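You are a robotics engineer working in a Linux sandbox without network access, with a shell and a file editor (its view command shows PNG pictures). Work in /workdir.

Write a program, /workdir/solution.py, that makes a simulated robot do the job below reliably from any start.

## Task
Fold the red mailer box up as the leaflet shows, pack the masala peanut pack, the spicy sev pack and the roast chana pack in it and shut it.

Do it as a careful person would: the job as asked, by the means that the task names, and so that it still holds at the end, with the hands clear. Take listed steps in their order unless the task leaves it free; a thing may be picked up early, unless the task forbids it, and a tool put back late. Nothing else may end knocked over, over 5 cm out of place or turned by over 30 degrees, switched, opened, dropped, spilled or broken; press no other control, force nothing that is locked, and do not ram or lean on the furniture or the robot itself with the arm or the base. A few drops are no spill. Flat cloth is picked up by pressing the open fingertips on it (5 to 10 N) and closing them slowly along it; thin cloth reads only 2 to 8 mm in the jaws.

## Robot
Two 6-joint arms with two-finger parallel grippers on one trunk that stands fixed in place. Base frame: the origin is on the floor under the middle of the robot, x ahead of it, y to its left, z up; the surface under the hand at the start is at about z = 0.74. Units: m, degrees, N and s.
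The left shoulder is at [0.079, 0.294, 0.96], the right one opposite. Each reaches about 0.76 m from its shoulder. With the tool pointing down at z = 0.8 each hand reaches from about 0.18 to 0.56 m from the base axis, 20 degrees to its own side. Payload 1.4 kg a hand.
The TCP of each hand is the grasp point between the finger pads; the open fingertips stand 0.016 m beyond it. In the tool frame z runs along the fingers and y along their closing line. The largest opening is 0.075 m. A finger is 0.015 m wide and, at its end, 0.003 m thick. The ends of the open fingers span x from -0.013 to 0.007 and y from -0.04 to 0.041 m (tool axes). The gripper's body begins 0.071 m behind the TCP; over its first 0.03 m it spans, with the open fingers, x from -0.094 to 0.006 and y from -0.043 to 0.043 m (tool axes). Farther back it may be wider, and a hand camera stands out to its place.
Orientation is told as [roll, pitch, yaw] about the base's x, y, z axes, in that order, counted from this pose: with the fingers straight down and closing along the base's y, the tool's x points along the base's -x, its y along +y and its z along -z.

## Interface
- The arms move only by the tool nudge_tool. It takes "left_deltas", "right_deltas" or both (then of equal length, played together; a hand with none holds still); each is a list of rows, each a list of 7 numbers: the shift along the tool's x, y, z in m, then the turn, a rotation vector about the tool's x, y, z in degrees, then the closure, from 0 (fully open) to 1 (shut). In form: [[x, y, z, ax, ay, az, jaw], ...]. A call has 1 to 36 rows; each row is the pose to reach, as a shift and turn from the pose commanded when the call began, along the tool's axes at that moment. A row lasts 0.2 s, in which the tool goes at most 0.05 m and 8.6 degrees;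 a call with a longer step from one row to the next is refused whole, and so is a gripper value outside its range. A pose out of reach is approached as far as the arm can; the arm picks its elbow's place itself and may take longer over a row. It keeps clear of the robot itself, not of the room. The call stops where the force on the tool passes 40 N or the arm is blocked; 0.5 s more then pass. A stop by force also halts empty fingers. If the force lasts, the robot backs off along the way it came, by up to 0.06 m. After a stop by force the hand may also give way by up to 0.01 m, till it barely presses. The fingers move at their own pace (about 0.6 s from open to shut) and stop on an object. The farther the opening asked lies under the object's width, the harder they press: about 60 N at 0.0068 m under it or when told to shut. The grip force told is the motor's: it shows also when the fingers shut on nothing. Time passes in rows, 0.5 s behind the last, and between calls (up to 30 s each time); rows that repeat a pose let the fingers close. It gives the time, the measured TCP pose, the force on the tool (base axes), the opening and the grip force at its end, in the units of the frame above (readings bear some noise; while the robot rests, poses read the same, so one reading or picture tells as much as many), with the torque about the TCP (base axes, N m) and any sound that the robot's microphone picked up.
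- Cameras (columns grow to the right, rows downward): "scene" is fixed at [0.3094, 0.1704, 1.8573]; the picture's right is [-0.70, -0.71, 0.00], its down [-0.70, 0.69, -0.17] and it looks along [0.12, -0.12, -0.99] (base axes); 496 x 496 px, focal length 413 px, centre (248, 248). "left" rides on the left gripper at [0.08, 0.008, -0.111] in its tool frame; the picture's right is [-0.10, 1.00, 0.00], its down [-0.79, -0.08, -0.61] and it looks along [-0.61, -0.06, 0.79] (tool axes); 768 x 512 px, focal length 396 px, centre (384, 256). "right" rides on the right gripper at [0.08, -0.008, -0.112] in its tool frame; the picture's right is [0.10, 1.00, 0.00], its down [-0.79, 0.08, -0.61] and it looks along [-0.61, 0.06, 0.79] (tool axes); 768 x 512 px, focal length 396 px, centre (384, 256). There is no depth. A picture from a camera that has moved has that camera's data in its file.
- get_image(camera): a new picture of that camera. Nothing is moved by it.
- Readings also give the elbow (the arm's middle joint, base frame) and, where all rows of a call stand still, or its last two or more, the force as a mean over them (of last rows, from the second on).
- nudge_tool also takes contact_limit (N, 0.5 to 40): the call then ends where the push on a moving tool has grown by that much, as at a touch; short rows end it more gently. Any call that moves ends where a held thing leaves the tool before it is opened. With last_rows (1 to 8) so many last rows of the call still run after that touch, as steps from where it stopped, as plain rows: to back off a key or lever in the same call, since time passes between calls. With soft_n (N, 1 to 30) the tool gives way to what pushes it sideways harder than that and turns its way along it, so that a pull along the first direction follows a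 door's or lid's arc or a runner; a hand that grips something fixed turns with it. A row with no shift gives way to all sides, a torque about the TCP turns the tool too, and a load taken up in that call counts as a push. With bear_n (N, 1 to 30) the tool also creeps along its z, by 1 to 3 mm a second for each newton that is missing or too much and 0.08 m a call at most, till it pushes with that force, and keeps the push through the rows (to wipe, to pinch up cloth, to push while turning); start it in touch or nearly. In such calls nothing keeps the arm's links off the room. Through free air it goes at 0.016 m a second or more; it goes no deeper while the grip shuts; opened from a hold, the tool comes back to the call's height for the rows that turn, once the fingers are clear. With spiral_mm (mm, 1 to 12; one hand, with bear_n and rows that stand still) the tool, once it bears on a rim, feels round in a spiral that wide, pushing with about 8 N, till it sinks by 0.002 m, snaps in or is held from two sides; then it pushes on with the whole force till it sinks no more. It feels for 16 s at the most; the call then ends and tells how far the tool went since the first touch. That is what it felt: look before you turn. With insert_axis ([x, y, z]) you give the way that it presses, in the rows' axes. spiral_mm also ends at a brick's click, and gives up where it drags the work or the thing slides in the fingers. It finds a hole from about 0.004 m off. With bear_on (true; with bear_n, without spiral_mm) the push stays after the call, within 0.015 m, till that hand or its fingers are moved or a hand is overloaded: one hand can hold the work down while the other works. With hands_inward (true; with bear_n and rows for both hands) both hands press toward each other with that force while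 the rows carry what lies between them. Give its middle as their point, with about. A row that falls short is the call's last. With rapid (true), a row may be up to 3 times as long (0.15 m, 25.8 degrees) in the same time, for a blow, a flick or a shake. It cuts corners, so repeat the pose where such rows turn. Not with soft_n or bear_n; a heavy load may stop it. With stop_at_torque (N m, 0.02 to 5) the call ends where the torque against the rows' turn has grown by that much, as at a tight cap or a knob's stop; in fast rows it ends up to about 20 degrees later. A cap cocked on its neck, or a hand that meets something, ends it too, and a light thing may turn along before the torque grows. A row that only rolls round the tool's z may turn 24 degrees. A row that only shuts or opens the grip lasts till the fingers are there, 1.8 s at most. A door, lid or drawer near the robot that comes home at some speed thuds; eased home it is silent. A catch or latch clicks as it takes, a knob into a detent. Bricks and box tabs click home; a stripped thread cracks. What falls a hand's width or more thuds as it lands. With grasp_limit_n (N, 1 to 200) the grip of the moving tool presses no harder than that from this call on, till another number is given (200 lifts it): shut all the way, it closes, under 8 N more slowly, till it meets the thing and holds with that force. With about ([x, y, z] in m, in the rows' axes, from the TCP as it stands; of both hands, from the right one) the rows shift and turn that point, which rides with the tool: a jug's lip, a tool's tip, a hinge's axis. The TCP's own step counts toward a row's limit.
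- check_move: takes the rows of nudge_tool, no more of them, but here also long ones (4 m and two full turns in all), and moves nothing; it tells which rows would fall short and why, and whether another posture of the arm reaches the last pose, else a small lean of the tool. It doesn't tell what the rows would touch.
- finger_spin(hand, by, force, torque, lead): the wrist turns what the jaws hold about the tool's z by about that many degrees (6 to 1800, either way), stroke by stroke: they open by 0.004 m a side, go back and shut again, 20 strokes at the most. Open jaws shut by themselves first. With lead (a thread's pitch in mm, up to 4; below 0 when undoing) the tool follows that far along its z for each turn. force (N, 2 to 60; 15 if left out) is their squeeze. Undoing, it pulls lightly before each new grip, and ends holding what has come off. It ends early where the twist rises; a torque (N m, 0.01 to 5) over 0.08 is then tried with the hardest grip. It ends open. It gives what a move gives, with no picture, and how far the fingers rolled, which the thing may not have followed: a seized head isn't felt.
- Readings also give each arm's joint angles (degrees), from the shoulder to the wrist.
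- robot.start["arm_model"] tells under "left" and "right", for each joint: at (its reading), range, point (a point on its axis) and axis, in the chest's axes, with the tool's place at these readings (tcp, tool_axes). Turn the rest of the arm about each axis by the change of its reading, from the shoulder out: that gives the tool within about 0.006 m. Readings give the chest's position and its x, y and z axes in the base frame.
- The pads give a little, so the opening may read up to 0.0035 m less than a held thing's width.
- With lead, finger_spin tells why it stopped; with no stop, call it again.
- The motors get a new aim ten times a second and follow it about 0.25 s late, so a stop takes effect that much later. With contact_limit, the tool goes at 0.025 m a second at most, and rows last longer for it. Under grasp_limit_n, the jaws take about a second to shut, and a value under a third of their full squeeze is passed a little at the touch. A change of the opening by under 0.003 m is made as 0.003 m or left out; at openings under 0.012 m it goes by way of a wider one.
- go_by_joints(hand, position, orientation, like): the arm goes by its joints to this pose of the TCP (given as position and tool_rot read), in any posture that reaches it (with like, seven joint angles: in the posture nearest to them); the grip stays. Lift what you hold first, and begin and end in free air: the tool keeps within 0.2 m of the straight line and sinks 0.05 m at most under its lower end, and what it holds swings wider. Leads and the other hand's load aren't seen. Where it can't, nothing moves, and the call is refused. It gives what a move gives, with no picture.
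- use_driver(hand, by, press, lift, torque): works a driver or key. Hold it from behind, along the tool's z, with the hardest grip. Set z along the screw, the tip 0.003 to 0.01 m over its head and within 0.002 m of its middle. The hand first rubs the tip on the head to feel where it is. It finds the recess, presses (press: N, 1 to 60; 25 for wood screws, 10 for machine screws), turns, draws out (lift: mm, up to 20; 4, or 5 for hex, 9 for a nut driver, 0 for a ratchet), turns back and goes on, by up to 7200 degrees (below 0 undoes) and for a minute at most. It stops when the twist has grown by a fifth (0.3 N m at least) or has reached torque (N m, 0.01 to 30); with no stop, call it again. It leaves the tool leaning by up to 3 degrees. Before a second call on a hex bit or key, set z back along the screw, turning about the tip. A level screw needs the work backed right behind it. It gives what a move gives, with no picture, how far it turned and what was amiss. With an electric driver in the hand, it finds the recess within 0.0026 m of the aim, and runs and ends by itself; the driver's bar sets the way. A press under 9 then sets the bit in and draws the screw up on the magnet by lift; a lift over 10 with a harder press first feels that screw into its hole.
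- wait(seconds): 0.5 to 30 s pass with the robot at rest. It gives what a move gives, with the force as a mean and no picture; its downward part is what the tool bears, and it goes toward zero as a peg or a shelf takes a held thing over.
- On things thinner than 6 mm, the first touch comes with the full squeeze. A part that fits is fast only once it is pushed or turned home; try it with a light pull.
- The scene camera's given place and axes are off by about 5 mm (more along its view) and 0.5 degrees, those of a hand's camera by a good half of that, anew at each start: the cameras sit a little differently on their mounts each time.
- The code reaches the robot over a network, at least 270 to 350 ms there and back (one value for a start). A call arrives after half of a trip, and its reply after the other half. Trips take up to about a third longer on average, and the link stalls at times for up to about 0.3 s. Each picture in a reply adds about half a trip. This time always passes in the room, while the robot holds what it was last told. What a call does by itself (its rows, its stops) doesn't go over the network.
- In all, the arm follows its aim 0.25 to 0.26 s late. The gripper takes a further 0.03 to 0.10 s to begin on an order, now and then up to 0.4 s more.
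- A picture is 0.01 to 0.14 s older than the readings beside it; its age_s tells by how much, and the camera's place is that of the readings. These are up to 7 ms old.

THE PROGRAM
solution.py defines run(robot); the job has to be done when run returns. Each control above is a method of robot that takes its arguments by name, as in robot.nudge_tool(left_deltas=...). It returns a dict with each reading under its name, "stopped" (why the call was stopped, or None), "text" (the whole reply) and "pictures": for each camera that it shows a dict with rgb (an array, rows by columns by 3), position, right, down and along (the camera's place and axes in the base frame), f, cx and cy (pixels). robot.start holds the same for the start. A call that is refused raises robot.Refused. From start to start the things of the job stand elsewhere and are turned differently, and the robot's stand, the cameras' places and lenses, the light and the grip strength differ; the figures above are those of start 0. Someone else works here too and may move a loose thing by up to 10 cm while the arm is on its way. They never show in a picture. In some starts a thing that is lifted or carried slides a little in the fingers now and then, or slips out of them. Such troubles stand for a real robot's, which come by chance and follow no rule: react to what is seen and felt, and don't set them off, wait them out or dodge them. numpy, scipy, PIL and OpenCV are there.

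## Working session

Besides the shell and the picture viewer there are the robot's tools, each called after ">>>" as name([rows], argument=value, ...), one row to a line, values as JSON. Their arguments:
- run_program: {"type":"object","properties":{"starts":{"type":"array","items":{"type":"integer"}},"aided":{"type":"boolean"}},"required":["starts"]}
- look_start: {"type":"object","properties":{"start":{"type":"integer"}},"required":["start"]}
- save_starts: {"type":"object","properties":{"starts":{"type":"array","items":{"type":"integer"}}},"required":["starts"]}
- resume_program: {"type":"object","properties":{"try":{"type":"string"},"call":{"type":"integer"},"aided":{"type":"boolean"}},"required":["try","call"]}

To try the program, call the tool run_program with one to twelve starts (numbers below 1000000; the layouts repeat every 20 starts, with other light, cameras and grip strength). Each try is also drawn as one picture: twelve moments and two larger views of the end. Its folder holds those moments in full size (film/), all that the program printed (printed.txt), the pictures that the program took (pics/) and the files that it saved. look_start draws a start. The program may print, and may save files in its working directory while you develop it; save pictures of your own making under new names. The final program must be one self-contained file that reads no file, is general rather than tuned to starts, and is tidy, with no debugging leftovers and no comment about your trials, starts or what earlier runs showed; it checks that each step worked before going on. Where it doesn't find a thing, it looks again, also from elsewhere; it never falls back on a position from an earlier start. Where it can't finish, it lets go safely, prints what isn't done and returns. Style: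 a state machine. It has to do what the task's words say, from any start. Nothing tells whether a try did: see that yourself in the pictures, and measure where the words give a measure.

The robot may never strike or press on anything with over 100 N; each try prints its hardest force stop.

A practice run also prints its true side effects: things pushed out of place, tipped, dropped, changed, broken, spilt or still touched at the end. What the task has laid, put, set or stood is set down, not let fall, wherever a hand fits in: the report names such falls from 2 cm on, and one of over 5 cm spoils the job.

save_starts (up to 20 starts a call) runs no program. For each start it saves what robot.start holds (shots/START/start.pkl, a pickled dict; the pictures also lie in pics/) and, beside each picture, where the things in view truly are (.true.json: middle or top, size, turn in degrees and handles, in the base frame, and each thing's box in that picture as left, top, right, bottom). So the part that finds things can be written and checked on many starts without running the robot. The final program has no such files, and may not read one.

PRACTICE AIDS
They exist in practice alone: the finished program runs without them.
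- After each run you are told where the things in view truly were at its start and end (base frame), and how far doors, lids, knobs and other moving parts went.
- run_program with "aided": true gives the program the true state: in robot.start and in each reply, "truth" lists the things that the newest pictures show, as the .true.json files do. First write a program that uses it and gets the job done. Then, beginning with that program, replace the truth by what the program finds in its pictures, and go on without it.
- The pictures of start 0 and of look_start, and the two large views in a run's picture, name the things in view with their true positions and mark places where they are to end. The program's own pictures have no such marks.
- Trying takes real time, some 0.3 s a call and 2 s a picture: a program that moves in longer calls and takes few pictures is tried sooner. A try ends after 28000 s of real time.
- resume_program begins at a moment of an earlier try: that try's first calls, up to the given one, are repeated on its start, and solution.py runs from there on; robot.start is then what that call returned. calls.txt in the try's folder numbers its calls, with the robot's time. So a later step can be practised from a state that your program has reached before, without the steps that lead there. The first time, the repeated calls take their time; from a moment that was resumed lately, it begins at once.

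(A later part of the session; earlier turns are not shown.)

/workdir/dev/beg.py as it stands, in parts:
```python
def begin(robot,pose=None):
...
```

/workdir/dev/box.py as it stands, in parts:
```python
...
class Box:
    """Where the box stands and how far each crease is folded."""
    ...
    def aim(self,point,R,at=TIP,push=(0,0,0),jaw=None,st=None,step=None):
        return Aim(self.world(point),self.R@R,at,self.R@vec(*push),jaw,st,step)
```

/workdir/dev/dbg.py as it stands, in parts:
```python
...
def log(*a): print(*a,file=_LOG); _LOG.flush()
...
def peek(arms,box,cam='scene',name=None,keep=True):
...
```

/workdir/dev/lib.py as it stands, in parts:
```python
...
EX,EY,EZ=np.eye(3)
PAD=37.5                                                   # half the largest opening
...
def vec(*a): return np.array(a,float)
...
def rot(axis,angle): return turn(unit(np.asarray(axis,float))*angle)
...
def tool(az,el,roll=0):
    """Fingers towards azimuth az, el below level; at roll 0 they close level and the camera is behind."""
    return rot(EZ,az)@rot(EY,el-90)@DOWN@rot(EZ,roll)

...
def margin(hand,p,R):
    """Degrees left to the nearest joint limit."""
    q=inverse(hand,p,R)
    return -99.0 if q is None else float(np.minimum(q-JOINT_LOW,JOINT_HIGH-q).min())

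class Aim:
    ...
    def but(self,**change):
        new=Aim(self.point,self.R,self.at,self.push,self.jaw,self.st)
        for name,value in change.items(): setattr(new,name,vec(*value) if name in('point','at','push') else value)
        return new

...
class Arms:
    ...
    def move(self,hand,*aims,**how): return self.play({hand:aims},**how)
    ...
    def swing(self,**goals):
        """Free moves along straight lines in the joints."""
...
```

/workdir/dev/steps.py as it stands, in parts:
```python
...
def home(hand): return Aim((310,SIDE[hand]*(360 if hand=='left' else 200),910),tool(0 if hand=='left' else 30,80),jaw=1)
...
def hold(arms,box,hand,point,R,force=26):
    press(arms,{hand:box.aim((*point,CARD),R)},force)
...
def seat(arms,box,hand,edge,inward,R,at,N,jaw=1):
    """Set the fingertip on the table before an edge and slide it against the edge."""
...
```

```bash
cd /workdir; cat dev/lib.py dev/box.py dev/dbg.py
```

```text
import numpy as np
from scipy.spatial.transform import Rotation

# Lengths are in mm and angles in degrees throughout; only the calls to the robot use metres.
HANDS=('left','right')
SIDE={'left':1,'right':-1}
TABLE=740.0
EX,EY,EZ=np.eye(3)
PAD=37.5                                                   # half the largest opening
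TIP=np.array([0,0,16.0])
DOWN=np.diag([-1.0,1,-1])
JOINT_LOW=np.array([-148,-88,2,-88,2,-118.0])
JOINT_HIGH=np.array([173,118,175,88,178,118.0])
JOINT_STIFFNESS=np.array([80,80,80,10,10,10.0])*1000      # N mm per radian

def vec(*a): return np.array(a,float)
def sind(a): return np.sin(np.radians(a))
def cosd(a): return np.cos(np.radians(a))
def unit(v): return v/np.linalg.norm(v)
def turn(v):
    """Rotation matrix of a rotation vector in degrees."""
    t=np.linalg.norm(v)
    if t<1e-9: return np.eye(3)
    K=np.array([[0,-v[2],v[1]],[v[2],0,-v[0]],[-v[1],v[0],0]])/t
    return np.eye(3)+sind(t)*K+(1-cosd(t))*K@K
def rot(axis,angle): return turn(unit(np.asarray(axis,float))*angle)
def turn_of(R): return Rotation.from_matrix(R).as_rotvec(degrees=True)
def tool(az,el,roll=0):
    """Fingers towards azimuth az, el below level; at roll 0 they close level and the camera is behind."""
    return rot(EZ,az)@rot(EY,el-90)@DOWN@rot(EZ,roll)

def forward(hand,q):
    """TCP, tool axes, and a point and the axis of each joint."""
    s=SIDE[hand]; u=vec(cosd(q[0]),-s*sind(q[0]),0); n=np.cross(EZ,u)
    d=lambda a:sind(a)*u+cosd(a)*EZ
    foot=vec(60,300*s,960); shoulder=foot+20*u; elbow=shoulder+264*d(q[1])
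    a=q[1]+q[2]; bend=elbow+245*d(a)+60*d(a-90)
    wrist=bend+74*d(a+q[3]); up=d(a+q[3]-90)
    z=rot(s*up,q[4]-90)@d(a+q[3]); x=rot(-s*z,q[5])@-up
    return (wrist+166*z+44*x,np.c_[x,np.cross(z,x),z],
            np.array([foot,shoulder,elbow,bend,wrist,wrist]),np.array([-s*EZ,n,n,n,s*up,-s*z]))

def inverse(hand,p,R):
    """Joint angles for a pose of the TCP, or None when it is too far."""
    s=SIDE[hand]; z=R[:,2]; W=p+R@vec(-44,0,-166)-vec(60,300*s,960)
    az=np.arctan2(W[1],W[0]); u=vec(np.cos(az),np.sin(az),0)
    pitch=np.arctan2(-z[2],z@u)
    r=W@u-20-74*np.cos(pitch); h=W[2]+74*np.sin(pitch)
    upper,fore,D=264,np.hypot(245,60),np.hypot(r,h)
    if not 30<D<upper+fore: return None
    a1=np.arctan2(h,r)+np.arccos((upper**2+D*D-fore**2)/(2*upper*D))
    a2=np.arctan2(h-upper*np.sin(a1),r-upper*np.cos(a1))-np.arctan2(60,245)
    x0=-(np.sin(pitch)*u+np.cos(pitch)*EZ)
    return np.degrees([-s*az,np.pi/2-a1,a1-a2,pitch+a2,np.pi/2+s*np.arcsin(np.clip(z@np.cross(EZ,u),-1,1)),
                       -s*np.arctan2(np.cross(x0,R[:,0])@z,x0@R[:,0])])

def margin(hand,p,R):
    """Degrees left to the nearest joint limit."""
    q=inverse(hand,p,R)
    return -99.0 if q is None else float(np.minimum(q-JOINT_LOW,JOINT_HIGH-q).min())

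class Aim:
    """Where a point of the tool is to be, how the tool is turned, and what it pushes with."""
    def __init__(self,point,R,at=TIP,push=(0,0,0),jaw=None,st=None,step=None):
        self.point,self.R,self.at,self.push,self.jaw,self.step=vec(*point),R,vec(*at),vec(*push),jaw,step
        self.st=st
    @property
    def tcp(self): return self.point-self.R@self.at
    def but(self,**change):
        new=Aim(self.point,self.R,self.at,self.push,self.jaw,self.st)
        for name,value in change.items(): setattr(new,name,vec(*value) if name in('point','at','push') else value)
        return new

class Trouble(Exception):
    """A step did not go as planned."""

class Arms:
    def __init__(self,robot):
        self.robot=robot; self.reading=robot.start
        self.sent={h:self.pose(h) for h in HANDS}
        self.jaw={h:float(np.clip(1-self.width(h)/75,0,1)) for h in HANDS}
        self.aim={h:Aim(self.sent[h][0],self.sent[h][1],(0,0,0)) for h in HANDS}
    def pose(self,hand):
        R=Rotation.from_euler('xyz',self.reading[hand+'_tool_rot'],degrees=True).as_matrix()@DOWN
        return vec(*self.reading[hand+'_position'])*1000,R
    def width(self,hand): return self.reading[hand+'_grip_width']*1000
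    def where(self,hand,at=None):
        p,R=self.pose(hand); return p+R@(self.aim[hand].at if at is None else at)
    def command(self,hand,aim):
        """The pose to ask for, so that the soft joints give way to the aim under its push."""
        p,R=aim.tcp,aim.R
        q=inverse(hand,p,R)
        if q is None or not aim.push.any(): return p,R
        _,_,points,axes=forward(hand,q)
        torque=np.cross(axes,aim.point-points)@aim.push
        p1,R1,_,_=forward(hand,q+np.degrees(torque/JOINT_STIFFNESS))
        return p1,R1
    def force(self,hand):
        """What the aimed point pushes with, from how far the joints give way."""
        q,qc=inverse(hand,*self.pose(hand)),inverse(hand,*self.sent[hand])
        if q is None or qc is None: return np.zeros(3)
        _,_,points,axes=forward(hand,q); trust=vec(.25,.15,.15,1,1,1)
        J=np.cross(axes,self.where(hand)-points)
        return np.linalg.lstsq(J*trust[:,None],JOINT_STIFFNESS*np.radians(qc-q)*trust,rcond=None)[0]
    def move(self,hand,*aims,**how): return self.play({hand:aims},**how)
    def play(self,paths,step=40,bend=8,rest=0,tag='',**options):
        """Take the hands through their aims, side by side, in rows of at most step mm and bend degrees."""
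        rows={}
        for hand,aims in paths.items():
            rows[hand]=[]; (p0,R0),j0=self.sent[hand],self.jaw[hand]
            for aim in aims:
                p,R=self.command(hand,aim); jaw=j0 if aim.jaw is None else aim.jaw; v=turn_of(R0.T@R)
                n=max(1,int(np.ceil(np.linalg.norm(p-p0)/(aim.step or step))),int(np.ceil(np.linalg.norm(v)/bend)))
                rows[hand]+=[(p0+(p-p0)*k/n,R0@turn(v*k/n),j0+(jaw-j0)*k/n) for k in range(1,n+1)]
                p0,R0,j0=p,R,jaw
            self.aim[hand]=aims[-1]
        count=max(map(len,rows.values()))+rest
        for hand in rows: rows[hand]+=rows[hand][-1:]*(count-len(rows[hand]))
        for first in range(0,count,36):
            call=dict(options)
            for hand in rows:
                p0,R0=self.sent[hand]
                call[hand+'_deltas']=[[*map(float,R0.T@(p-p0)/1000),*map(float,turn_of(R0.T@R)),float(jaw)] for p,R,jaw in rows[hand][first:first+36]]
            self.reading=reply=self.robot.nudge_tool(**call)
            short=[key for key in reply if 'reach' in key]
            for hand in rows:
                p,R,self.jaw[hand]=rows[hand][min(first+36,count)-1]
                self.sent[hand]=self.pose(hand) if reply['stopped'] or any(key.startswith(hand) for key in short) else (p,R)
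            show(self,rows,tag)
            if reply['stopped'] or short: raise Trouble(reply['stopped'] or '; '.join(f'{k}: {reply[k]}' for k in short))
        return reply
    def settle(self,hand):
        """Command the pose that the hand has, so that all later shifts count from a known pose."""
        p,R=self.pose(hand)
        angles=Rotation.from_matrix(R@DOWN).as_euler('xyz',degrees=True)
        self.reading=self.robot.go_by_joints(hand=hand,position=[*map(float,p/1000)],orientation=[*map(float,angles)])
        self.sent[hand]=(p,R)
    def swing(self,**goals):
        """Free moves along straight lines in the joints."""
        paths={}
        for hand,aims in goals.items():
            q0=inverse(hand,*self.sent[hand]); paths[hand]=[]
            for aim in aims:
                q=inverse(hand,aim.tcp,aim.R)
                if q is None: raise Trouble(f'the {hand} hand cannot reach {aim.point.round()}')
                p0,R0=forward(hand,q0)[:2]
                n=int(np.ceil(max(np.linalg.norm(aim.tcp-p0)/38,np.linalg.norm(turn_of(R0.T@aim.R))/7.4,np.abs(q-q0).max()/10,1)))
                paths[hand]+=[Aim(*forward(hand,q0+(q-q0)*k/n)[:2],at=(0,0,0),jaw=aim.jaw) for k in range(1,n)]+[aim]
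                q0=q
        return self.play(paths,step=49,bend=8.5,tag='swing')
# ---------------------------------------------------------------- the box (mm; X to the lid, Y to the left)
CARD=2.7
def _both(half): return half+[(x,-y) for x,y in half[::-1]]
def _panels():
    notch=[(-121.6+10*np.sin(t),10*np.cos(t)) for t in np.linspace(0,1.3,4)]
    corner=[(264+25*np.sin(t),52+25*np.cos(t)) for t in np.linspace(0,np.pi/2,5)]
    P={'base':(None,None,_both([(-56.4,93.2),(56.4,93.2)])),
       'front':('base',(0,-56.4),_both([(-56.4,89.8),(-121.6,89.8)]+notch)),
       'back':('base',(0,56.4),_both([(56.4,89.8),(121.7,89.8)])),
       'lid':('back',(0,121.7),_both([(121.7,81.6),(230.7,81.6)])),
       'tuck':('lid',(0,230.7),_both([(230.7,77)]+corner))}
    ear=[(60,89.8),(60,139),(63,142),(104,142),(117.3,118),(119.5,89.8)]
    wing=[(123,81.6),(127,100),(136,114),(150,126),(170,137),(203,137),(222,81.6)]
    for s,n in ((1,'L'),(-1,'R')):
        m=lambda poly,k=1:[(k*x,s*y) for x,y in poly]
        P['fear'+n]=('front',(1,s*89.8),m(ear,-1))
        P['bear'+n]=('back',(1,s*89.8),m(ear))
        P['wing'+n]=('lid',(1,s*81.6),m(wing))
        P['outer'+n]=('base',(1,s*93.2),m([(-58.2,93.2),(-58.2,158.3),(58.2,158.3),(58.2,93.2)]))
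        P['top'+n]=('outer'+n,(1,s*158.3),m([(-54,158.3),(-54,165.3),(54,165.3),(54,158.3)]))
        P['inner'+n]=('top'+n,(1,s*165.3),m([(-54,165.3),(-51,228.3),(51,228.3),(54,165.3)]))
    return P
PANELS=_panels()
def fold(angles):
    """For each panel the turn and shift that take its flat coordinates to the box frame."""
    T={'base':(np.eye(3),np.zeros(3))}
    for name,(parent,hinge,_) in PANELS.items():
        if parent:
            out=np.eye(3)[hinge[0]]*np.sign(hinge[1]); at=out*abs(hinge[1])+[0,0,CARD/2]
            R=rot(np.cross(out,[0,0,1]),angles.get(name,0)); Rp,tp=T[parent]
            T[name]=(Rp@R,tp+Rp@(at-R@at))
    return T
def spot(angles,name,x,y,z=0):
    R,t=fold(angles)[name]; return R@vec(x,y,z)+t
class Box:
    """Where the box stands and how far each crease is folded."""
    def __init__(self,x,y,yaw):
        self.angles={}; self.place(x,y,yaw)
    def place(self,x,y,yaw): self.origin,self.yaw,self.R=vec(x,y,TABLE),yaw,rot(EZ,yaw)
    def world(self,p): return self.origin+self.R@vec(*p)
    def local(self,p): return self.R.T@(p-self.origin)
    def aim(self,point,R,at=TIP,push=(0,0,0),jaw=None,st=None,step=None):
        return Aim(self.world(point),self.R@R,at,self.R@vec(*push),jaw,st,step)
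np.set_printoptions(precision=1,suppress=True,linewidth=200)
A=np.array
_LOG=open('log.txt','w')
def log(*a): print(*a,file=_LOG); _LOG.flush()
CTX={}
def show(s,hs,tag):
    r=s.reading; b=CTX.get('box')
    for h in hs:
        if tag=='swing': continue
        w=s.where(h); e=w-s.aim[h].point; F=s.force(h)
        if b: w=b.local(w); e=b.R.T@e; F=b.R.T@F
        log(f"t{r['time']:.0f} {tag} {h[0]} at{w} e{e} F{F} w{s.width(h):.1f}")
    ex={k:v for k,v in r.items() if not any(k==h+'_'+x for h in HANDS for x in ('position','tool_rot','wrist_force','wrist_torque','grip_width','grip_force','joint angles','elbow')) and k not in('text','time','truth','pictures','chest position','chest axes') and 'allow a turn' not in k and 'mean force' not in k and v}
    if ex: log('   ',ex)
TN={'front wall':'front','back wall':'back','lid':'lid','tuck flap':'tuck'}
for _s,_n in(('left','L'),('right','R')):
    for _a,_b in(('front ear','fear'),('back ear','bear'),('outer wall','outer'),('wall top','top'),('inner wall','inner'),('lid wing','wing')): TN[f'{_s} {_a}']=_b+_n
def peek(arms,box,cam='scene',name=None,keep=True):
    import pickle
    r=arms.robot.get_image(camera=cam); T=r.get('truth') or []
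    if name: pickle.dump({'pic':r['pictures'][cam],'truth':T,'read':{k:v for k,v in arms.reading.items() if k not in('pictures','arm_model')}},open(f'{name}_{cam}.pkl','wb'))
    ang={TN[t['name'][15:]]:t['now'] for t in T if 'now' in t}
    b=[t for t in T if t['name']=='red mailer box']
    if keep:
        box.angles.update(ang)
        if b: box.place(b[0]['centre'][0]*1000,b[0]['centre'][1]*1000,(b[0]['yaw']+270)%360-180 if abs(((b[0]['yaw']+90-box.yaw)+180)%360-180)<90 else (b[0]['yaw']+90)%360-180)
    if T: log('  SEE',name or '',{k:v for k,v in ang.items() if abs(v)>0.5},(b[0]['centre'],b[0]['yaw']+90,b[0]['tilt']) if b else '')
    return ang
```

```bash
cd /workdir; cat dev/steps.py dev/beg.py dev/a1.py dev/e22.py dev/e20.py dev/e19.py dev/mk.sh dev/lg.sh
```

```text
def ease(hand,aim):
    q=inverse(hand,aim.tcp,aim.R)
    return -99 if q is None else min(margin(hand,aim.tcp,aim.R),q[2]-25)
def bearing(hand,point): return np.degrees(np.arctan2(point[1]-300*SIDE[hand],point[0]-60))
def natural(hand,points,steepest=85):
    """The steepest easy way to point at all these places."""
    az=bearing(hand,np.mean(points,0))
    for el in range(steepest,34,-5):
        R=tool(az,el)
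        if min(ease(hand,Aim(p+(0,0,z),R)) for p in points for z in(0,40))>14: return R
    raise Trouble(f'the {hand} hand cannot reach')
def home(hand): return Aim((310,SIDE[hand]*(360 if hand=='left' else 200),910),tool(0 if hand=='left' else 30,80),jaw=1)
def press(arms,spots,force):
    """Set the shut fingertips down and lean on them."""
    arms.swing(**{h:[a.but(point=a.point+(0,0,45),jaw=1)] for h,a in spots.items()})
    arms.play({h:[a.but(point=a.point+(0,0,12)),a.but(point=a.point-(0,0,4),push=(0,0,-1),step=4)] for h,a in spots.items()},step=15,tag='down')
    arms.play({h:[a.but(point=arms.where(h),push=(0,0,-force))] for h,a in spots.items()},step=12,tag='press')
def release(arms,hands,by=45):
    paths={}
    for h in hands:
        aim=arms.aim[h].but(point=arms.where(h),push=(0,0,0))
        paths[h]=[aim,aim.but(point=aim.point+(0,0,12)),aim.but(point=aim.point+(0,0,by))]
    arms.play(paths,step=20,tag='release')
def shove(arms,box,x,y,yaw,grips,force=12):
    """Slide and turn the card under two pressing fingertips."""
    start=vec(*box.origin[:2],box.yaw); goal=vec(x,y,yaw)
    poses=[Box(*(start+(goal-start)*k)) for k in np.linspace(0,1,9)]
    tracks={h:np.array([b.world((*g,CARD)) for b in poses]) for h,g in grips.items()}
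    R={h:natural(h,tracks[h]) for h in grips}
    press(arms,{h:Aim(tracks[h][0],R[h]) for h in grips},force)
    paths={}
    for h,track in tracks.items():
        level=vec(0,0,arms.aim[h].point[2]-track[0][2]); way=np.gradient(track,axis=0)
        paths[h]=[Aim(p+level,R[h],push=force*(0.5*unit(v)-EZ),st={'pose':(*b.origin[:2],b.yaw)}) for p,v,b in zip(track,way,poses)]
    count=max(len(p) for p in paths.values())
    arms.play(paths,step=60,tag='shove')
    release(arms,list(grips))
    box.place(x,y,yaw)
def hold(arms,box,hand,point,R,force=26):
    press(arms,{hand:box.aim((*point,CARD),R)},force)
def brace(arms,box,hand,against):
    aim=arms.aim[hand]; return aim.but(push=box.R@vec(*against)+aim.push[2]*EZ)
def seat(arms,box,hand,edge,inward,R,at,N,jaw=1):
    """Set the fingertip on the table before an edge and slide it against the edge."""
    out=edge-13*inward
    arms.swing(**{hand:[box.aim(out+(0,0,40),R,at,jaw=jaw)]})
    arms.move(hand,box.aim(out+(0,0,12),R,at),box.aim(out-(0,0,4),R,at,(0,0,-1),step=4),step=15,rest=1,tag='touch')
    met=box.local(arms.where(hand)); level=met[2]
    for k in range(3):
        last=met
        arms.move(hand,box.aim((*met[:2],min(level,met[2])),R,at,N*inward-2*EZ),step=7,tag='seat')
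        met=box.local(arms.where(hand))
        if k and (met-last)@inward<2: return met
        if (met-edge)@inward>16: break
    raise Trouble('the finger missed the edge')
def sweep(arms,box,hand,hinge,axis,by,turn_by=0,T=3,N=0,shrink=0,stride=20,tag='sweep',st=None):
    """Carry the fingertip round a hinge line by so many degrees; returns the push that it took."""
    at=arms.aim[hand].at; R0=box.R.T@arms.aim[hand].R
    def polar():
        d=box.local(arms.where(hand))-hinge; along=d@axis; return along,d-along*axis
    along,r0=polar(); done=0; sign=np.sign(by); axis=axis*sign; along*=sign; by=abs(by)
    for k in range(12):
        r=polar()[1]; done=np.degrees(np.arctan2(np.cross(r0,r)@axis,r0@r))%360; done-=360*(done>300)
        if k:
            lag=np.radians(goal-done)*np.linalg.norm(r); T=np.clip(T+0.16*lag,0,14)
            if goal>=by and abs(lag)<2.5: break
        goal=min(by,done+stride); aims=[]
        for a in np.linspace(done,goal,4)[1:]:
            e=rot(axis,a-done)@unit(r); length=np.linalg.norm(r)-shrink*(a-done)/by
            aims.append(box.aim(hinge+along*axis+length*e,rot(axis,turn_by*a/by)@R0,at,T*np.cross(axis,e)-N*e,st=st and st(a)))
        arms.move(hand,*aims,step=15,tag=tag)
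    return T
def begin(robot,pose=None):
    arms=Arms(robot); box=Box(*(pose or (424,196,-11.7))); CTX['box']=box
    b=[t for t in robot.start.get('truth',[]) if t['name']=='red mailer box']
    if b and robot.start.get('mock') and not pose: box.place(b[0]['centre'][0]*1000,b[0]['centre'][1]*1000,b[0]['yaw']+90)
    if pose and not robot.start.get('mock'):
        for h in HANDS:
            before=arms.pose(h)[0]; arms.settle(h); log('settle',h,arms.pose(h)[0]-before,arms.reading['time'])
    return arms,box
def heading(v): return np.degrees(np.arctan2(v[1],v[0]))
def pry(arms,box,hand,edge,inward,lead,hinge,top,N=5):
    """Lift a lying edge by friction with one finger, tuck the other under it, and raise it with that one."""
    R0=tool(heading(-inward),90); along=R0[:,1]*lead          # from the second finger to the first
    first,second=vec(5,lead*(PAD+1),16),vec(5,-lead*(PAD+1),16)
    def posed(ahead,lower,lean):
        return rot(np.cross(inward,along),ahead)@rot(np.cross(along,EZ),lower)@rot(np.cross(inward,EZ),lean)@R0
    start=edge+PAD*along
    met=seat(arms,box,hand,start,inward,posed(-12,-6,1),first,N,jaw=0)
    push=N*inward+1.5*EZ
    arms.move(hand,box.aim(met+14*EZ+inward,posed(-12,2,4),first,push),box.aim(met+32*EZ+4*inward,posed(-10,18,12),first,push),
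              box.aim(met+34*EZ+4*inward,posed(0,18,28),first,push),box.aim(met+34*EZ+4*inward,posed(16,18,30),first,push),step=10,bend=6,tag='pry')
    peek(arms,box,hand,'pry',keep=False)
    foot=box.local(arms.where(hand,second))-hinge; axis=np.cross(EZ,inward)
    reach=np.linalg.norm(np.cross(axis,foot)); aims=[]
    for a in np.linspace(0,top,9):
        e=rot(axis,a)@unit(foot-axis*(foot@axis)); r=reach*(1-0.14*a/60)
        aims.append(box.aim(hinge+axis*(foot@axis)+r*e,posed(25,18,30),second,1.5*np.cross(axis,e)-2*e))
    arms.move(hand,*aims,step=25,tag='raise'); peek(arms,box,hand,'raise',keep=False)
    arms.move(hand,*[a.but(push=(0,0,0),point=a.point+0*EZ) for a in aims[-2:1:-1]],step=30,tag='lower')
    here=arms.aim[hand]
    arms.move(hand,here.but(point=here.point-box.R@inward*45),tag='out'); peek(arms,box,hand,'out',keep=False)
def run(robot):
    arms,box=begin(robot,(403,116,75))
    arms.swing(left=[home('left').but(point=(350,400,900))])
    hold(arms,box,'right',(-10,0),tool(-25,65),22)
    pry(arms,box,'left',vec(289,0,0),-EX,-1,vec(56.4,0,0),55)
def run(robot):
    arms,box=begin(robot,(405,119,75)); box.angles['front']=67
    hold(arms,box,'left',(50,22),rot(EY,35)@tool(-80,82),22)
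    arms.move('left',brace(arms,box,'left',(-2,0,0)),tag='counter')
    Y=22; H=vec(-56.4,Y,1.35)
    def tip(a,T=4.5,r=47):
        e=rot(EY,a)@-EX; n=np.cross(EY,e)
        return box.aim(H+r*e-4*n,tool(0,np.interp(a,(90,150),(42,62)),90),push=T*n,st={'front':a})
    arms.swing(right=[box.aim((-140,Y,60),tool(0,42,90))])
    arms.move('right',tip(45,0),tag='in')
    for k,(top,dwell) in enumerate(((118,0),(118,20),(130,0),(142,0),(154,0),(166,0),(176,0))):
        arms.move('right',*[tip(a) for a in np.linspace(60,top,10)],step=15,tag='lift'); peek(arms,box,'right',f'k{k}',keep=False)
        if dwell: robot.wait(seconds=dwell); peek(arms,box,'right',f'w{k}',keep=False)
        arms.move('right',*[tip(a,0) for a in np.linspace(top,45,10)],step=15,tag='swing'); peek(arms,box,'right',f'h{k}',keep=False)
    arms.move('right',box.aim((-140,Y,60),tool(0,42,90)))
    release(arms,['left','right'],100)
    peek(arms,box,'left','r0')
    robot.wait(seconds=30); peek(arms,box,'left','r1')
def trial(arms,box,h,N,name,bend,top=45,Y=30,press_=24):
    R=tool(-96,82); s=np.sign(R[:,1]@EX); mid=vec(4,0,16)
    spot_=vec(-93,Y,1.4)
    arms.swing(left=[box.aim(spot_+(0,0,45),R,mid,jaw=0)])
    arms.move(h,box.aim(spot_+(0,0,14),R,mid),box.aim(spot_-(0,0,4),R,mid,(0,0,-1),step=4),step=15,tag='swing')
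    p,Rm=arms.pose(h)
    arms.move(h,Aim(p+Rm@mid,Rm,mid,box.R@vec(6,0,-2)),step=6,rest=2,tag='slide')
    for k in range(2):
        p,Rm=arms.pose(h)
        arms.move(h,Aim(p+Rm@mid,Rm,mid,box.R@vec(3,0,-26)),step=10,tag='swing')
    p,Rm=arms.pose(h); share=vec(4,s*PAD*0.55,16)
    arms.move(h,Aim(p+Rm@share,Rm,share,(0,0,-press_)),step=10,tag='share')
    arms.move(h,arms.aim[h].but(jaw=1),grasp_limit_n=N,tag='shut'); log(arms.reading['left_grip_force'])
    thumb=vec(4,s*(arms.width(h)/2+1),16); p,Rm=arms.pose(h); foot=p+Rm@thumb
    arms.move(h,*[Aim(foot,rot(box.R@EY,a)@Rm,thumb,(0,0,-press_),st={'front':a}) for a in np.arange(0,top+1,bend)],step=45,bend=8.5,tag='turn')
    ang=peek(arms,box,h,f'{name}',keep=False)
    arms.move(h,arms.aim[h].but(jaw=0),tag='open')
    release(arms,[h]); ang=peek(arms,box,h,name+'z')
    return ang.get('front',0)
def run(robot):
    arms,box=begin(robot,(403,116,75)); h='left'
    arms.swing(right=[home('right').but(point=(300,-150,900))])
    for N,bend,name in ((10,7.5,'a'),(10,3,'b'),(7,7.5,'c'),(14,7.5,'d')):
        log('TRIAL',N,bend)
        if trial(arms,box,h,N,name,bend)>4: break
def curl(arms,box,hand,panel,edge,inward,R,N,states,name,follow=0.5,T=1.0):
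    at=vec(4,0,16)
    met=seat(arms,box,hand,edge,inward,R,at,N); shift=met-edge
    for st in states:
        Rp,tp=fold(st)[panel]; v=turn_of(Rp); p=Rp@edge+tp
        arms.move(hand,box.aim(p+shift,turn(v*follow)@R,at,Rp@(N*inward+(T+1)*EZ),st=st),step=5,bend=3,tag='lift')
        ang=peek(arms,box,hand,f'{name}{round(np.linalg.norm(v))}',keep=False)
        if (box.local(arms.where(hand))-p-shift)@inward>15: log('LOST'); break
    here=box.local(arms.where(hand)); R1=box.R.T@arms.aim[hand].R
    arms.move(hand,box.aim(here,R1,at),box.aim(here-30*inward+10*EZ,R1,at),box.aim(here-30*inward+60*EZ,R1,at),step=12,tag='back')
    peek(arms,box,hand,name+'z')
def run(robot):
    arms,box=begin(robot)
    hold(arms,box,'left',(75,25),rot(EX,-20)@tool(-10,75),26)
    arms.move('left',brace(arms,box,'left',(0,-4,0)),tag='counter')
    curl(arms,box,'right','bearR',vec(82,-142,0),EY,rot(EX,6)@tool(-12,62),6,[{'bearR':a} for a in (6,12,18,24,30,38,46,54)],'e',follow=0.15)
    release(arms,['left'])
    hold(arms,box,'left',(0,0),rot(EX,-25)@tool(-10,85),26)
    arms.move('left',brace(arms,box,'left',(0,-3,0)),tag='counter')
    curl(arms,box,'right','innerR',vec(0,-228.3,0),EY,rot(EX,8)@tool(-15,70),4.5,[{'outerR':a,'topR':min(a/2,8),'innerR':min(a/2,8)} for a in (4,8,12,18,24,32,40,50,60)],'s',follow=0.15,T=0.7)
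    release(arms,['left'])
    peek(arms,box,'right','r0'); robot.wait(seconds=30); peek(arms,box,'right','r1')
#!/bin/bash
# usage: mk.sh files... -> solution.py (lib, box, dbg, files)
cd /workdir; cat dev/lib.py dev/box.py dev/dbg.py "$@" > solution.py
#!/bin/bash
cd /workdir; R=$(ls -d runs/* | tail -1); echo $R; rm -f last; ln -s $R last
sed -E -e 's/ +/ /g' -e 's/\[ /[/g' -e "s/'//g" $R/log.txt | cut -c1-240
```

View /workdir/start0/pics/000_scene.png

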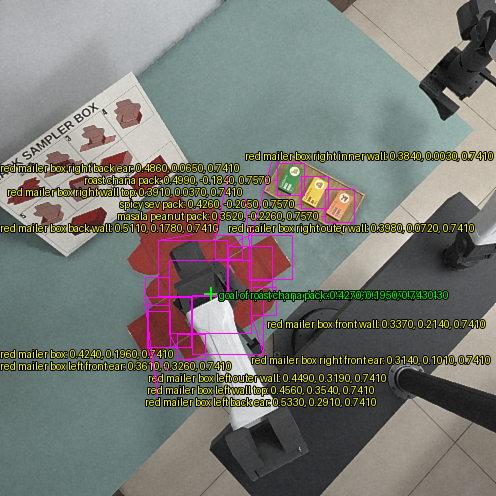

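```bash
cd /workdir; cat dev/dry.py dev/geo.py dev/mont.py dev/vis.py dev/e15.py; cat shots/0/pics/*scene*.true.json | head -150
```

```text
"""mock run: joint margins and clearances of the aims. usage: dry.py [start] [tags to draw]"""
import pickle,sys,os,json,glob,numpy as np,cv2
os.makedirs('/tmp/dry',exist_ok=True); os.chdir('/tmp/dry'); sys.path[:0]=['/workdir','/workdir/dev']; sys.dont_write_bytecode=True
import solution as S, geo as G
from scipy.spatial.transform import Rotation as Rot
start=int(sys.argv[1]) if len(sys.argv)>1 else 0; draw=sys.argv[2].split(',') if len(sys.argv)>2 else []
LIM=float(os.environ.get('LIM',8)); ims=[]
T={}
for f in glob.glob(f'/workdir/shots/{start}/pics/*.true.json'):
    d=json.load(open(f)); d=d if isinstance(d,list) else d.get('things',d)
    for t in d: T[t['name']]=t
class R:
    def __init__(s):
        s.start=pickle.load(open(f'/workdir/shots/{start}/start.pkl','rb')); s.start['truth']=list(T.values()); s.start['mock']=1
        s.st={'left_grip_force':0,**{k:v for k,v in s.start.items() if k not in('arm_model','pictures')}}
    def go_by_joints(s,**k): return dict(s.st)
    def wait(s,**k): return dict(s.st)
    def get_image(s,camera): return {'pictures':s.start['pictures'],'truth':[]}
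def play(self,paths,step=40,bend=8,rest=0,tag='',**o):
    box=S.CTX['box']; self.reading=dict(self.reading); worst={}; mm=(99,); gap=(999,); ch=999
    seq={}
    for h,aims in paths.items():
        seq[h]=[]; a0=self.aim[h]; j0=self.jaw[h]
        for a in aims:
            j=j0 if a.jaw is None else a.jaw; v=S.turn_of(a0.R.T@a.R); n=1 if a.st or tag=='swing' else int(max(1,np.linalg.norm(a.tcp-a0.tcp)/15,np.linalg.norm(v)/10))
            seq[h]+=[(a0.tcp+(a.tcp-a0.tcp)*k/n,a0.R@S.turn(v*k/n),j0+(j-j0)*k/n,a) for k in range(1,n+1)]; a0,j0=a,j
    for i in range(max(map(len,seq.values()))):
        for h in paths:
            p,Rr,j,a=seq[h][min(i,len(seq[h])-1)]; self.jaw[h]=j; self.aim[h]=a; self.sent[h]=(p,Rr)
            self.reading[h+'_position']=list(p/1000); self.reading[h+'_tool_rot']=list(Rot.from_matrix(Rr@S.DOWN).as_euler('xyz',degrees=True)); self.reading[h+'_grip_width']=max(0.075*(1-j),0.002)
            m=min(S.margin(h,p,Rr),S.margin(h,*self.command(h,a)) if np.allclose(p,a.tcp) else 99)
            if m<mm[0]: mm=(round(m),h[0],S.inverse(h,p,Rr))
            if a.st:
                st=dict(a.st)
                if 'pose' in st: box.place(*st.pop('pose'))
                box.angles.update(st)
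        pts={h:G.armpts(h,*self.sent[h],self.jaw[h]) for h in S.HANDS}
        gap=min(gap,G.armgap(pts['left'],pts['right']))
        if any(self.aim[h].push.any() for h in S.HANDS):
            cmd={h:G.armpts(h,*self.command(h,self.aim[h]),self.jaw[h]) if np.allclose(self.sent[h][0],self.aim[h].tcp) else pts[h] for h in S.HANDS}
            gap=min(gap,G.armgap(cmd['left'],cmd['right'])+('cc',))
        for h in S.HANDS:
            if h in paths: ch=min(ch,G.chest(pts[h]))
            for d,part,panel in G.clear(pts[h],box.origin,box.yaw,box.angles,LIM):
                if part[0]=='f' and int(part[1:])<=16 or (part=='tip' and panel=='table'): continue
                k=(h[0],'f' if part[0]=='f' else part,panel)
                if d<worst.get(k,(99,))[0]: worst[k]=(d,part)
    out=' '.join(f'{k[0]}.{v[1]}-{k[2]}:{v[0]:.0f}' for k,v in sorted(worst.items(),key=lambda x:x[1][0])[:6])
    if mm[0]<6: out+=f' MARGIN{mm}'
    if gap[0]<30: out+=f' GAP{gap}'
    if ch<15: out+=f' CHEST{ch}'
    if out: print(start,tag,out)
    if tag in draw:
        for az,el in ((box.yaw+270,15),(box.yaw+180,15),(180,89)): ims.append(G.preview(box.origin,box.yaw,box.angles,[pts['left'],pts['right']],az,el,label=tag))
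    return self.reading
S.Arms.play=play
S.run(R())
if ims:
    while len(ims)%3: ims.append(ims[0]*0)
    cv2.imwrite('/tmp/m.png',np.vstack([np.hstack(ims[i:i+3]) for i in range(0,len(ims),3)]))
"""offline clearance model and preview"""
import sys,pickle,numpy as np,cv2
sys.path.insert(0,'/workdir/dev')
exec(open('/workdir/dev/lib.py').read()); exec(open('/workdir/dev/box.py').read()); A=np.array
def boxpts(x,y,z,s=10):
    g=np.meshgrid(*[np.linspace(a,b,max(2,int(abs(b-a)/s)+1)) for a,b in(x,y,z)],indexing='ij'); P=np.stack(g,-1).reshape(-1,3)
    return P[np.isin(P[:,0],x)|np.isin(P[:,1],y)|np.isin(P[:,2],z)]
def cyl(a,b,r,s=12):
    a=A(a,float);b=A(b,float);d=b-a;L=np.linalg.norm(d);d/=L;u=np.cross(d,[.3,.5,.8]);u/=np.linalg.norm(u);v=np.cross(d,u)
    return A([a+d*l+r*(u*np.cos(t)+v*np.sin(t)) for l in np.linspace(0,L,max(2,int(L/s)+1)) for t in np.linspace(0,2*np.pi,max(5,int(6.3*r/s)),endpoint=False)])
def _finger():
    P=[]
    for z in np.linspace(16,-58,20):
        lo=np.interp(-z,[-16,58],[-5,-94]); t=np.interp(-z,[-16,45,58],[2.5,24,24])
        for x in np.linspace(lo,6,max(3,int((6-lo)/4))): P+=[(x,0,z),(x,t,z)]
        for y in np.linspace(0,t,max(2,int(t/4)))[1:-1]: P+=[(lo,y,z),(6,y,z)]
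    return A(P)
FING=_finger()
BODY=np.vstack([boxpts((-94,6),(-43,43),(-85,-58),7),cyl((-44,0,-85),(-44,0,-195),29),boxpts((-94,-70),(-15,15),(-105,-85))])
def hand(h,jaw):
    w=37.5*(1-jaw); cy=8 if h=='left' else -8
    cam=np.vstack([boxpts((68,100),(cy-15,cy+15),(-132,-103),7),cyl((-15,0,-120),(80,cy,-120),6)])
    return {'tip':np.vstack([FING*[1,s,1]+[0,s*w,0] for s in(1,-1)]),'body':BODY,'cam':cam}
def armpts(h,p,R,jaw):
    """world mm"""
    out={k:p+v@R.T for k,v in hand(h,jaw).items()}
    q=inverse(h,p,R)
    if q is not None:
        _,_,P,AX=forward(h,q); n=AX[1]; up=AX[4]*SIDE[h]; W=P[4]
        out['wrist']=np.vstack([cyl(W+up*30,W+up*85,29),cyl(P[3]-n*35,P[3]+n*35,33),cyl(P[3],W+up*55,22)])
        out['arm']=np.vstack([cyl(P[2],P[3],38,18),cyl(P[1],P[2],38,18)])
    return out
def pdist(P,poly):
    poly=A(poly,float); a=poly; b=np.roll(poly,-1,0); d=b-a
    t=np.clip(((P[:,None]-a)*d).sum(-1)/np.maximum((d*d).sum(-1),1e-9),0,1); D=np.linalg.norm(P[:,None]-a-t[...,None]*d,axis=-1).min(1)
    c=((a[:,1]>P[:,1:2])!=(b[:,1]>P[:,1:2]))&(P[:,:1]<a[:,0]+(P[:,1:2]-a[:,1])*d[:,0]/np.where(d[:,1]==0,1e-9,d[:,1]))
    return np.where(c.sum(1)%2==1,0,D)
def clear(pts,O,th,ang,lim=12):
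    """list of (distance, part, panel) below lim; tip parts are split into end and finger"""
    B=rot([0,0,1],th); T=fold(ang); res=[]
    for k,P in pts.items():
        Q=(P-A(O))@B
        if Q[:,2].min()<lim: res.append((round(Q[:,2].min(),1),k,'table'))
        for n,(R,t) in T.items():
            L=(Q-t)@R; m=np.abs(L[:,2]-1.35)<lim+2
            if not m.any(): continue
            d=np.hypot(pdist(L[m,:2],PANELS[n][2]),np.maximum(np.abs(L[m,2]-1.35)-1.35,0))
            if d.min()<lim:
                kk=k
                if k=='tip': kk='f%d'%(16-np.tile(FING[:,2],2)[m][d<d.min()+1].min())
                res.append((round(d.min(),1),kk,n))
    return sorted(res)
def armgap(a,b):
    from scipy.spatial import cKDTree
    best=(999,)
    for k,P in a.items():
        t=cKDTree(P)
        for l,Q in b.items(): best=min(best,(round(t.query(Q)[0].min()),k,l))
    return best
def chest(pts):
    P=np.vstack(list(v for k,v in pts.items() if k!='arm'))
    return round(np.hypot(np.maximum(P[:,0]-165,0),np.maximum(np.abs(P[:,2]-900)-20,0)).min())
def preview(O,th,ang,arms,az=200,el=30,S=400,sc=0.75,label=''):
    B=rot([0,0,1],th); v=A([np.cos(np.radians(az))*np.cos(np.radians(el)),np.sin(np.radians(az))*np.cos(np.radians(el)),np.sin(np.radians(el))])
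    r=np.cross([0,0,1],v); r/=np.linalg.norm(r); u=np.cross(v,r); c=A(O)+[0,0,90]
    pr=lambda P:np.c_[S/2+sc*(P-c)@r,S/2-sc*(P-c)@u]
    im=np.full((S,S,3),(170,185,150),np.uint8); items=[]
    for n,(R,t) in fold(ang).items():
        P=(np.c_[A(PANELS[n][2]),np.full(len(PANELS[n][2]),1.35)]@R.T+t)@B.T+A(O)
        nn=B@R[:,2]; g=0.55+0.45*abs(nn@A([.3,.4,.86])); items.append((P.mean(0)@v-(500 if P[:,2].max()<750 else 0),P,(50*g,50*g,220*g)))
    for i,pts in enumerate(arms):
        for k,P in pts.items():
            for p in P: items.append((p@v,p,{'tip':(0,0,0),'cam':(0,160,220)}.get(k,(200,80,0) if i else (90,90,90))))
    for _,P,col in sorted(items,key=lambda x:x[0]):
        if P.ndim==1: cv2.circle(im,tuple(int(x) for x in pr(P[None])[0]),1,col,-1)
        else:
            uv=pr(P).astype(np.int32); cv2.fillPoly(im,[uv],col); cv2.polylines(im,[uv],True,(20,20,90),1)
    cv2.putText(im,label,(3,12),0,0.4,(0,0,0),1); return im
def layouts():
    import json,glob
    L=[]
    for s in range(20):
        for f in glob.glob(f'/workdir/shots/{s}/pics/*.true.json'):
            d=json.load(open(f)); d=d if isinstance(d,list) else d.get('things',d)
            b=[t for t in d if t['name']=='red mailer box']
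            if b: L.append((b[0]['centre'][0]*1000,b[0]['centre'][1]*1000,b[0]['yaw']+90)); break
    return L
def ease(h,a):
    q=inverse(h,a.tcp,a.R)
    return -99 if q is None else min(margin(h,a.tcp,a.R),q[2]-20)
def gpts(h,a,jaw=1): return {k:v for k,v in armpts(h,a.tcp,a.R,jaw if a.jaw is None else a.jaw).items()}
def merge(L): return {k:np.vstack([p[k] for p in L if k in p]) for k in('tip','body','cam')}
import sys,pickle,glob,os,numpy as np,cv2
# usage: mont.py out cols scale files...
out,cols,sc=sys.argv[1],int(sys.argv[2]),float(sys.argv[3])
ims=[]
for f in sys.argv[4:]:
    if f.endswith('.pkl'): im=pickle.load(open(f,'rb'))['pic']['rgb'][:,:,::-1]
    else: im=cv2.imread(f)
    if im.shape[1]==768: im=im[::-1,::-1]
    im=cv2.resize(np.ascontiguousarray(im),None,fx=sc,fy=sc,interpolation=cv2.INTER_AREA if sc<1 else cv2.INTER_CUBIC)
    cv2.putText(im,os.path.basename(f)[:-4],(4,14),0,0.5,(0,255,255),1)
    ims.append(im)
h=max(i.shape[0] for i in ims); w=max(i.shape[1] for i in ims)
rows=(len(ims)+cols-1)//cols
W=np.zeros((rows*h,cols*w,3),np.uint8)
for k,im in enumerate(ims): W[k//cols*h:k//cols*h+im.shape[0],k%cols*w:k%cols*w+im.shape[1]]=im
cv2.imwrite(out,W)
import numpy as np,cv2,pickle
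A=np.array
def camof(p): return A(p['position'],float),np.c_[p['right'],p['down'],p['along']],p['f'],p['cx'],p['cy']
def proj(cam,P):
    c,R,f,cx,cy=cam; q=(np.asarray(P)-c)@R
    return np.stack([cx+f*q[...,0]/q[...,2],cy+f*q[...,1]/q[...,2]],-1)
def Rz(d):
    t=np.radians(d); return A([[np.cos(t),-np.sin(t),0],[np.sin(t),np.cos(t),0],[0,0,1]])
def rectify(im,cam,o,th,z=0.7427,X=(-140,300),Y=(-250,250),s=2):
    xs=np.arange(X[1],X[0],-1/s)/1000; ys=np.arange(Y[1],Y[0],-1/s)/1000
    XX,YY=np.meshgrid(xs,ys,indexing='ij')
    P=np.stack([XX,YY,0*XX],-1)@Rz(th).T+A([o[0],o[1],z])
    uv=proj(cam,P).astype(np.float32)-0.5
    return cv2.remap(im,uv[...,0],uv[...,1],cv2.INTER_CUBIC)
def place(arms,box,x,y,yaw):
    for k in range(4):
        if abs(yaw-box.yaw)<7 and np.hypot(x-box.origin[0],y-box.origin[1])<10: break
        by=np.clip(yaw-box.yaw+5*np.sign(yaw-box.yaw),-55,55)
        g=rot(EZ,-box.yaw-by/2)@vec(0,105,0)
        shove(arms,box,x,190 if box.yaw+by<60 else y,box.yaw+by,{'left':g[:2],'right':-g[:2]})
        peek(arms,box,'left')
def run(robot):
    arms,box=begin(robot)
    place(arms,box,410,110,80)
    arms.swing(right=[home('right').but(point=(330,-100,880))])
    hold(arms,box,'left',(30,22))
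    arms.move('left',brace(arms,box,'left',(-6,0,0)),tag='counter')
    Y=22; R=tool(-105,75); at=vec(4,0,16); edge=vec(-121.6,Y,0)
    met=seat(arms,box,'right',edge,EX,R,at,10)
    shift=met-edge
    def tip(a):
        Rp,tp=fold({'front':a})['front']
        return box.aim(Rp@edge+tp+shift,rot(EY,-np.interp(a,(30,100),(0,22)))@R,at,Rp@(np.interp(a,(0,30,60,110),(10,10,7,4.5))*EX+3*min(1,a/12)*EZ),st={'front':a})
    a0=0
    for end in (10,15,20,30,45,60,75,90,105,115):
        arms.move('right',*[tip(a) for a in range(a0,end+1,5)],step=5,tag='lift')
        ang=peek(arms,box,'right',f'g{end}',keep=False); a0=end
        if ang.get('front',end)<end/3: return
        if end>=90:
            here=box.local(arms.where('right')); R1=box.R.T@arms.aim['right'].R
            arms.move('right',box.aim(here+(-35,0,-5),R1,at),step=12,tag='back')
            peek(arms,box,'right',f'h{end}',keep=False); a0=end-15
    arms.move('right',box.aim(here+(-45,0,40),R1,at),tag='up')
    release(arms,['left'],100)
    peek(arms,box,'left','r0')
    robot.wait(seconds=30); peek(arms,box,'left','r1')
{"time_s": 0.0, "things": [{"name": "red mailer box", "centre": [0.424, 0.196, 0.741], "size": [0.186, 0.113, 0.003], "yaw": -102.0, "tilt": 0, "foot_top_z": [0.74, 0.743], "box": [169, 260, 251, 333]}, {"name": "masala peanut pack", "centre": [0.352, -0.226, 0.757], "size": [0.078, 0.042, 0.018], "yaw": -77.0, "tilt": 0, "foot_top_z": [0.748, 0.766], "box": [325, 189, 354, 222]}, {"name": "red mailer box inside", "top": [0.427, 0.195, 0.743], "size": [0.142, 0.086], "yaw": -102.0}, {"name": "spicy sev pack", "centre": [0.426, -0.205, 0.757], "size": [0.078, 0.042, 0.018], "yaw": -74.0, "tilt": 0, "foot_top_z": [0.748, 0.766], "box": [301, 176, 328, 208]}, {"name": "roast chana pack", "centre":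 [0.499, -0.184, 0.757], "size": [0.078, 0.042, 0.018], "yaw": -71.0, "tilt": 0, "foot_top_z": [0.748, 0.766], "box": [277, 163, 304, 195]}, {"name": "red mailer box front wall", "centre": [0.337, 0.214, 0.741], "moves": "turns", "axis": [0.2, 0.98, 0.0], "pivot": [0.368, 0.207, 0.741], "now": 0.0, "shut_open": [90.0, 0.0], "box": [192, 295, 263, 354]}, {"name": "red mailer box right front ear", "centre": [0.314, 0.101, 0.741], "handles": [[0.314, 0.081, 0.741]], "moves": "turns", "axis": [-0.98, 0.2, 0.0], "pivot": [0.317, 0.126, 0.741], "now": -0.0, "shut_open": [90.0, 0.0], "box": [251, 287, 276, 315]}, {"name": "red mailer box right outer wall", "centre": [0.398, 0.072, 0.741], "moves": "turns", "axis": [-0.98, 0.2, 0.0], "pivot": [0.405, 0.104, 0.741], "now": -0.0, "shut_open": [90.0, 0.0], "box": [228, 246, 272, 294]}, {"name": "red mailer box left front ear", "centre": [0.361, 0.326, 0.741], "handles": [[0.369, 0.344, 0.741]], "moves": "turns", "axis": [0.98, -0.2, 0.0], "pivot": [0.354, 0.302, 0.741], "now": -0.0, "shut_open": [90.0, 0.0], "box": [177, 334, 205, 359]}, {"name": "red mailer box right wall top", "centre": [0.391, 0.037, 0.741], "moves": "turns", "axis": [-0.98, 0.2, 0.0], "pivot": [0.391, 0.041, 0.741], "now": 0.0, "shut_open": [90.0, 0.0], "box": [249, 246, 272, 280]}, {"name": "red mailer box back wall", "centre": [0.511, 0.178, 0.741], "moves": "turns", "axis": [-0.2, -0.98, 0.0], "pivot": [0.479, 0.184, 0.741], "now": -0.0, "shut_open": [90.0, 0.0], "box": [158, 240, 227, 296]}, {"name": "red mailer box left outer wall", "centre": [0.449, 0.319, 0.741], "moves": "turns", "axis": [0.98, -0.2, 0.0], "pivot": [0.442, 0.287, 0.741], "now": -0.0, "shut_open": [90.0, 0.0], "box": [148, 297, 191, 347]}, {"name": "red mailer box right back ear", "centre":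 [0.486, 0.065, 0.741], "handles": [[0.478, 0.047, 0.741]], "moves": "turns", "axis": [-0.98, 0.2, 0.0], "pivot": [0.493, 0.09, 0.741], "now": 0.0, "shut_open": [90.0, 0.0], "box": [215, 235, 242, 259]}, {"name": "red mailer box right inner wall", "centre": [0.384, 0.003, 0.741], "handles": [[0.379, -0.021, 0.741]], "moves": "turns", "axis": [-0.98, 0.2, 0.0], "pivot": [0.39, 0.034, 0.741], "now": 0.0, "shut_open": [90.0, 0.0], "box": [251, 235, 292, 279]}, {"name": "red mailer box left wall top", "centre": [0.456, 0.354, 0.741], "moves": "turns", "axis": [0.98, -0.2, 0.0], "pivot": [0.456, 0.351, 0.741], "now": 0.0, "shut_open": [90.0, 0.0], "box": [147, 311, 170, 347]}, {"name": "red mailer box left back ear", "centre": [0.533, 0.291, 0.741], "handles": [[0.533, 0.31, 0.741]], "moves": "turns", "axis": [0.98, -0.2, 0.0], "pivot": [0.53, 0.266, 0.741], "now": 0.0, "shut_open": [90.0, 0.0], "box": [145, 277, 169, 305]}]}
```

```bash
cd /workdir
cat > dev/a2.py <<'E'
def attempt(arms,box,name,side0,side1,N,lean0=9,lift=25,look=False):
    h='left'; P=lambda lean,side:rot(EY,lean)@tool(-90,90-side)
    at=vec(5*np.sign(side0),PAD,16)
    log('TRIAL',name)
    met=seat(arms,box,h,vec(289,0,0),-EX,P(lean0,side0),at,N,jaw=0)
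    push=-N*EX+1.0*EZ; up=met+lift*EZ-2*EX
    phases=[[box.aim(up,P(lean0,side0),at,push,step=14)],
            [box.aim(up+5*EZ,P(20,side1),at,push)],
            [box.aim(up+5*EZ,P(40,side1*0.8),at,push),box.aim(up+5*EZ,P(58,side1*0.3),at,push)],
            [box.aim(up-30*EX,P(58,0),at,step=10)]]
    if look:
        for k,ph in enumerate(phases):
            arms.move(h,*ph,tag=f'ph{k}'); peek(arms,box,h,f'{name}{k}',keep=False)
    else:
        arms.move(h,*sum(phases,[]),tag='all'); peek(arms,box,h,name,keep=False)
    arms.move(h,box.aim(met+vec(40,0,20),P(58,0),at),box.aim(met+vec(40,0,60),P(30,0),at),tag='swing')
    peek(arms,box,h)
def run(robot):
    arms,box=begin(robot,(403,116,75))
    arms.swing(left=[home('left').but(point=(350,400,900))])
    hold(arms,box,'right',(-10,0),tool(-25,65),22)
    attempt(arms,box,'a',-8,30,5,look=True)
    attempt(arms,box,'b',-8,30,5)
    attempt(arms,box,'c',0.1,0.1,5)
    attempt(arms,box,'d',20,-10,5)
E
dev/mk.sh dev/steps.py dev/beg.py dev/a2.py; python3 dev/dry.py
```

```text
0 ph2  MARGIN(-99, 'l', None)
0 ph3  MARGIN(-99, 'l', None)
0 swing  MARGIN(-99, 'l', None)Traceback (most recent call last):
  File "/workdir/dev/dry.py", line 57, in <module>
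    S.run(R())
    ~~~~~^^^^^
  File "/workdir/solution.py", line 324, in run
    attempt(arms,box,'b',-8,30,5)
    ~~~~~~~^^^^^^^^^^^^^^^^^^^^^^
  File "/workdir/solution.py", line 306, in attempt
    met=seat(arms,box,h,vec(289,0,0),-EX,P(lean0,side0),at,N,jaw=0)
  File "/workdir/solution.py", line 267, in seat
    arms.swing(**{hand:[box.aim(out+(0,0,40),R,at,jaw=jaw)]})
    ~~~~~~~~~~^^^^^^^^^^^^^^^^^^^^^^^^^^^^^^^^^^^^^^^^^^^^^^^
  File "/workdir/solution.py", line 146, in swing
    p0,R0=forward(hand,q0)[:2]
          ~~~~~~~^^^^^^^^^
  File "/workdir/solution.py", line 34, in forward
    s=SIDE[hand]; u=vec(cosd(q[0]),-s*sind(q[0]),0); n=np.cross(EZ,u)
                             ~^^^
TypeError: 'NoneType' object is not subscriptable
```

```bash
cd /workdir; python3 - <<'E'
exec(open('dev/lib.py').read()); exec(open('dev/box.py').read())
box=Box(403,116,75)
for Y in (0,30):
  for lean in (9,20,40,58):
    print(Y,lean,[round(margin('left',(a:=box.aim((287,Y,25),rot(EY,lean)@tool(-90,90-s),(0,PAD,16))).tcp,a.R)) for s in (-15,-8,0,10,20,30,40)])
E
```

```text
0 9 [0, 15, 29, 45, 61, 61, 50]
0 20 [-99, 2, 18, 34, 50, 56, 52]
0 40 [-99, -99, -99, 8, 26, 40, 35]
0 58 [-99, -99, -99, -99, -9, 16, 22]
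30 9 [11, 22, 34, 49, 63, 55, 44]
30 20 [-1, 11, 24, 38, 52, 55, 50]
30 40 [-99, -99, -4, 13, 28, 40, 34]
30 58 [-99, -99, -99, -99, -3, 16, 23]
```

```bash
cd /workdir; sed -i -e 's/P(40,side1\*0.8)/P(38,max(side1,18))/; s/P(58,side1\*0.3)/P(52,28)/; s/P(58,0)/P(52,28)/g; s/P(30,0)/P(30,20)/; s/,20,-10,5)/,20,-3,5)/' dev/a2.py; dev/mk.sh dev/steps.py dev/beg.py dev/a2.py; python3 dev/dry.py
```

```text
0 swing  MARGIN(4, 'l', array([-33.5,  76.2,  40.8,  84.1,  35.7, -45.6]))
0 swing  MARGIN(4, 'l', array([-33.5,  76.2,  40.8,  84.1,  35.7, -45.6]))
0 swing  MARGIN(0, 'l', array([-33.1,  80.3,  31.8,  88.4,  35.5, -44.9]))
0 all  MARGIN(4, 'l', array([-13.5,  67.9,  45. ,  79.7,  74. , -30.8]))
0 swing  MARGIN(0, 'l', array([-33.1,  80.3,  31.8,  88.4,  35.5, -44.9]))
```

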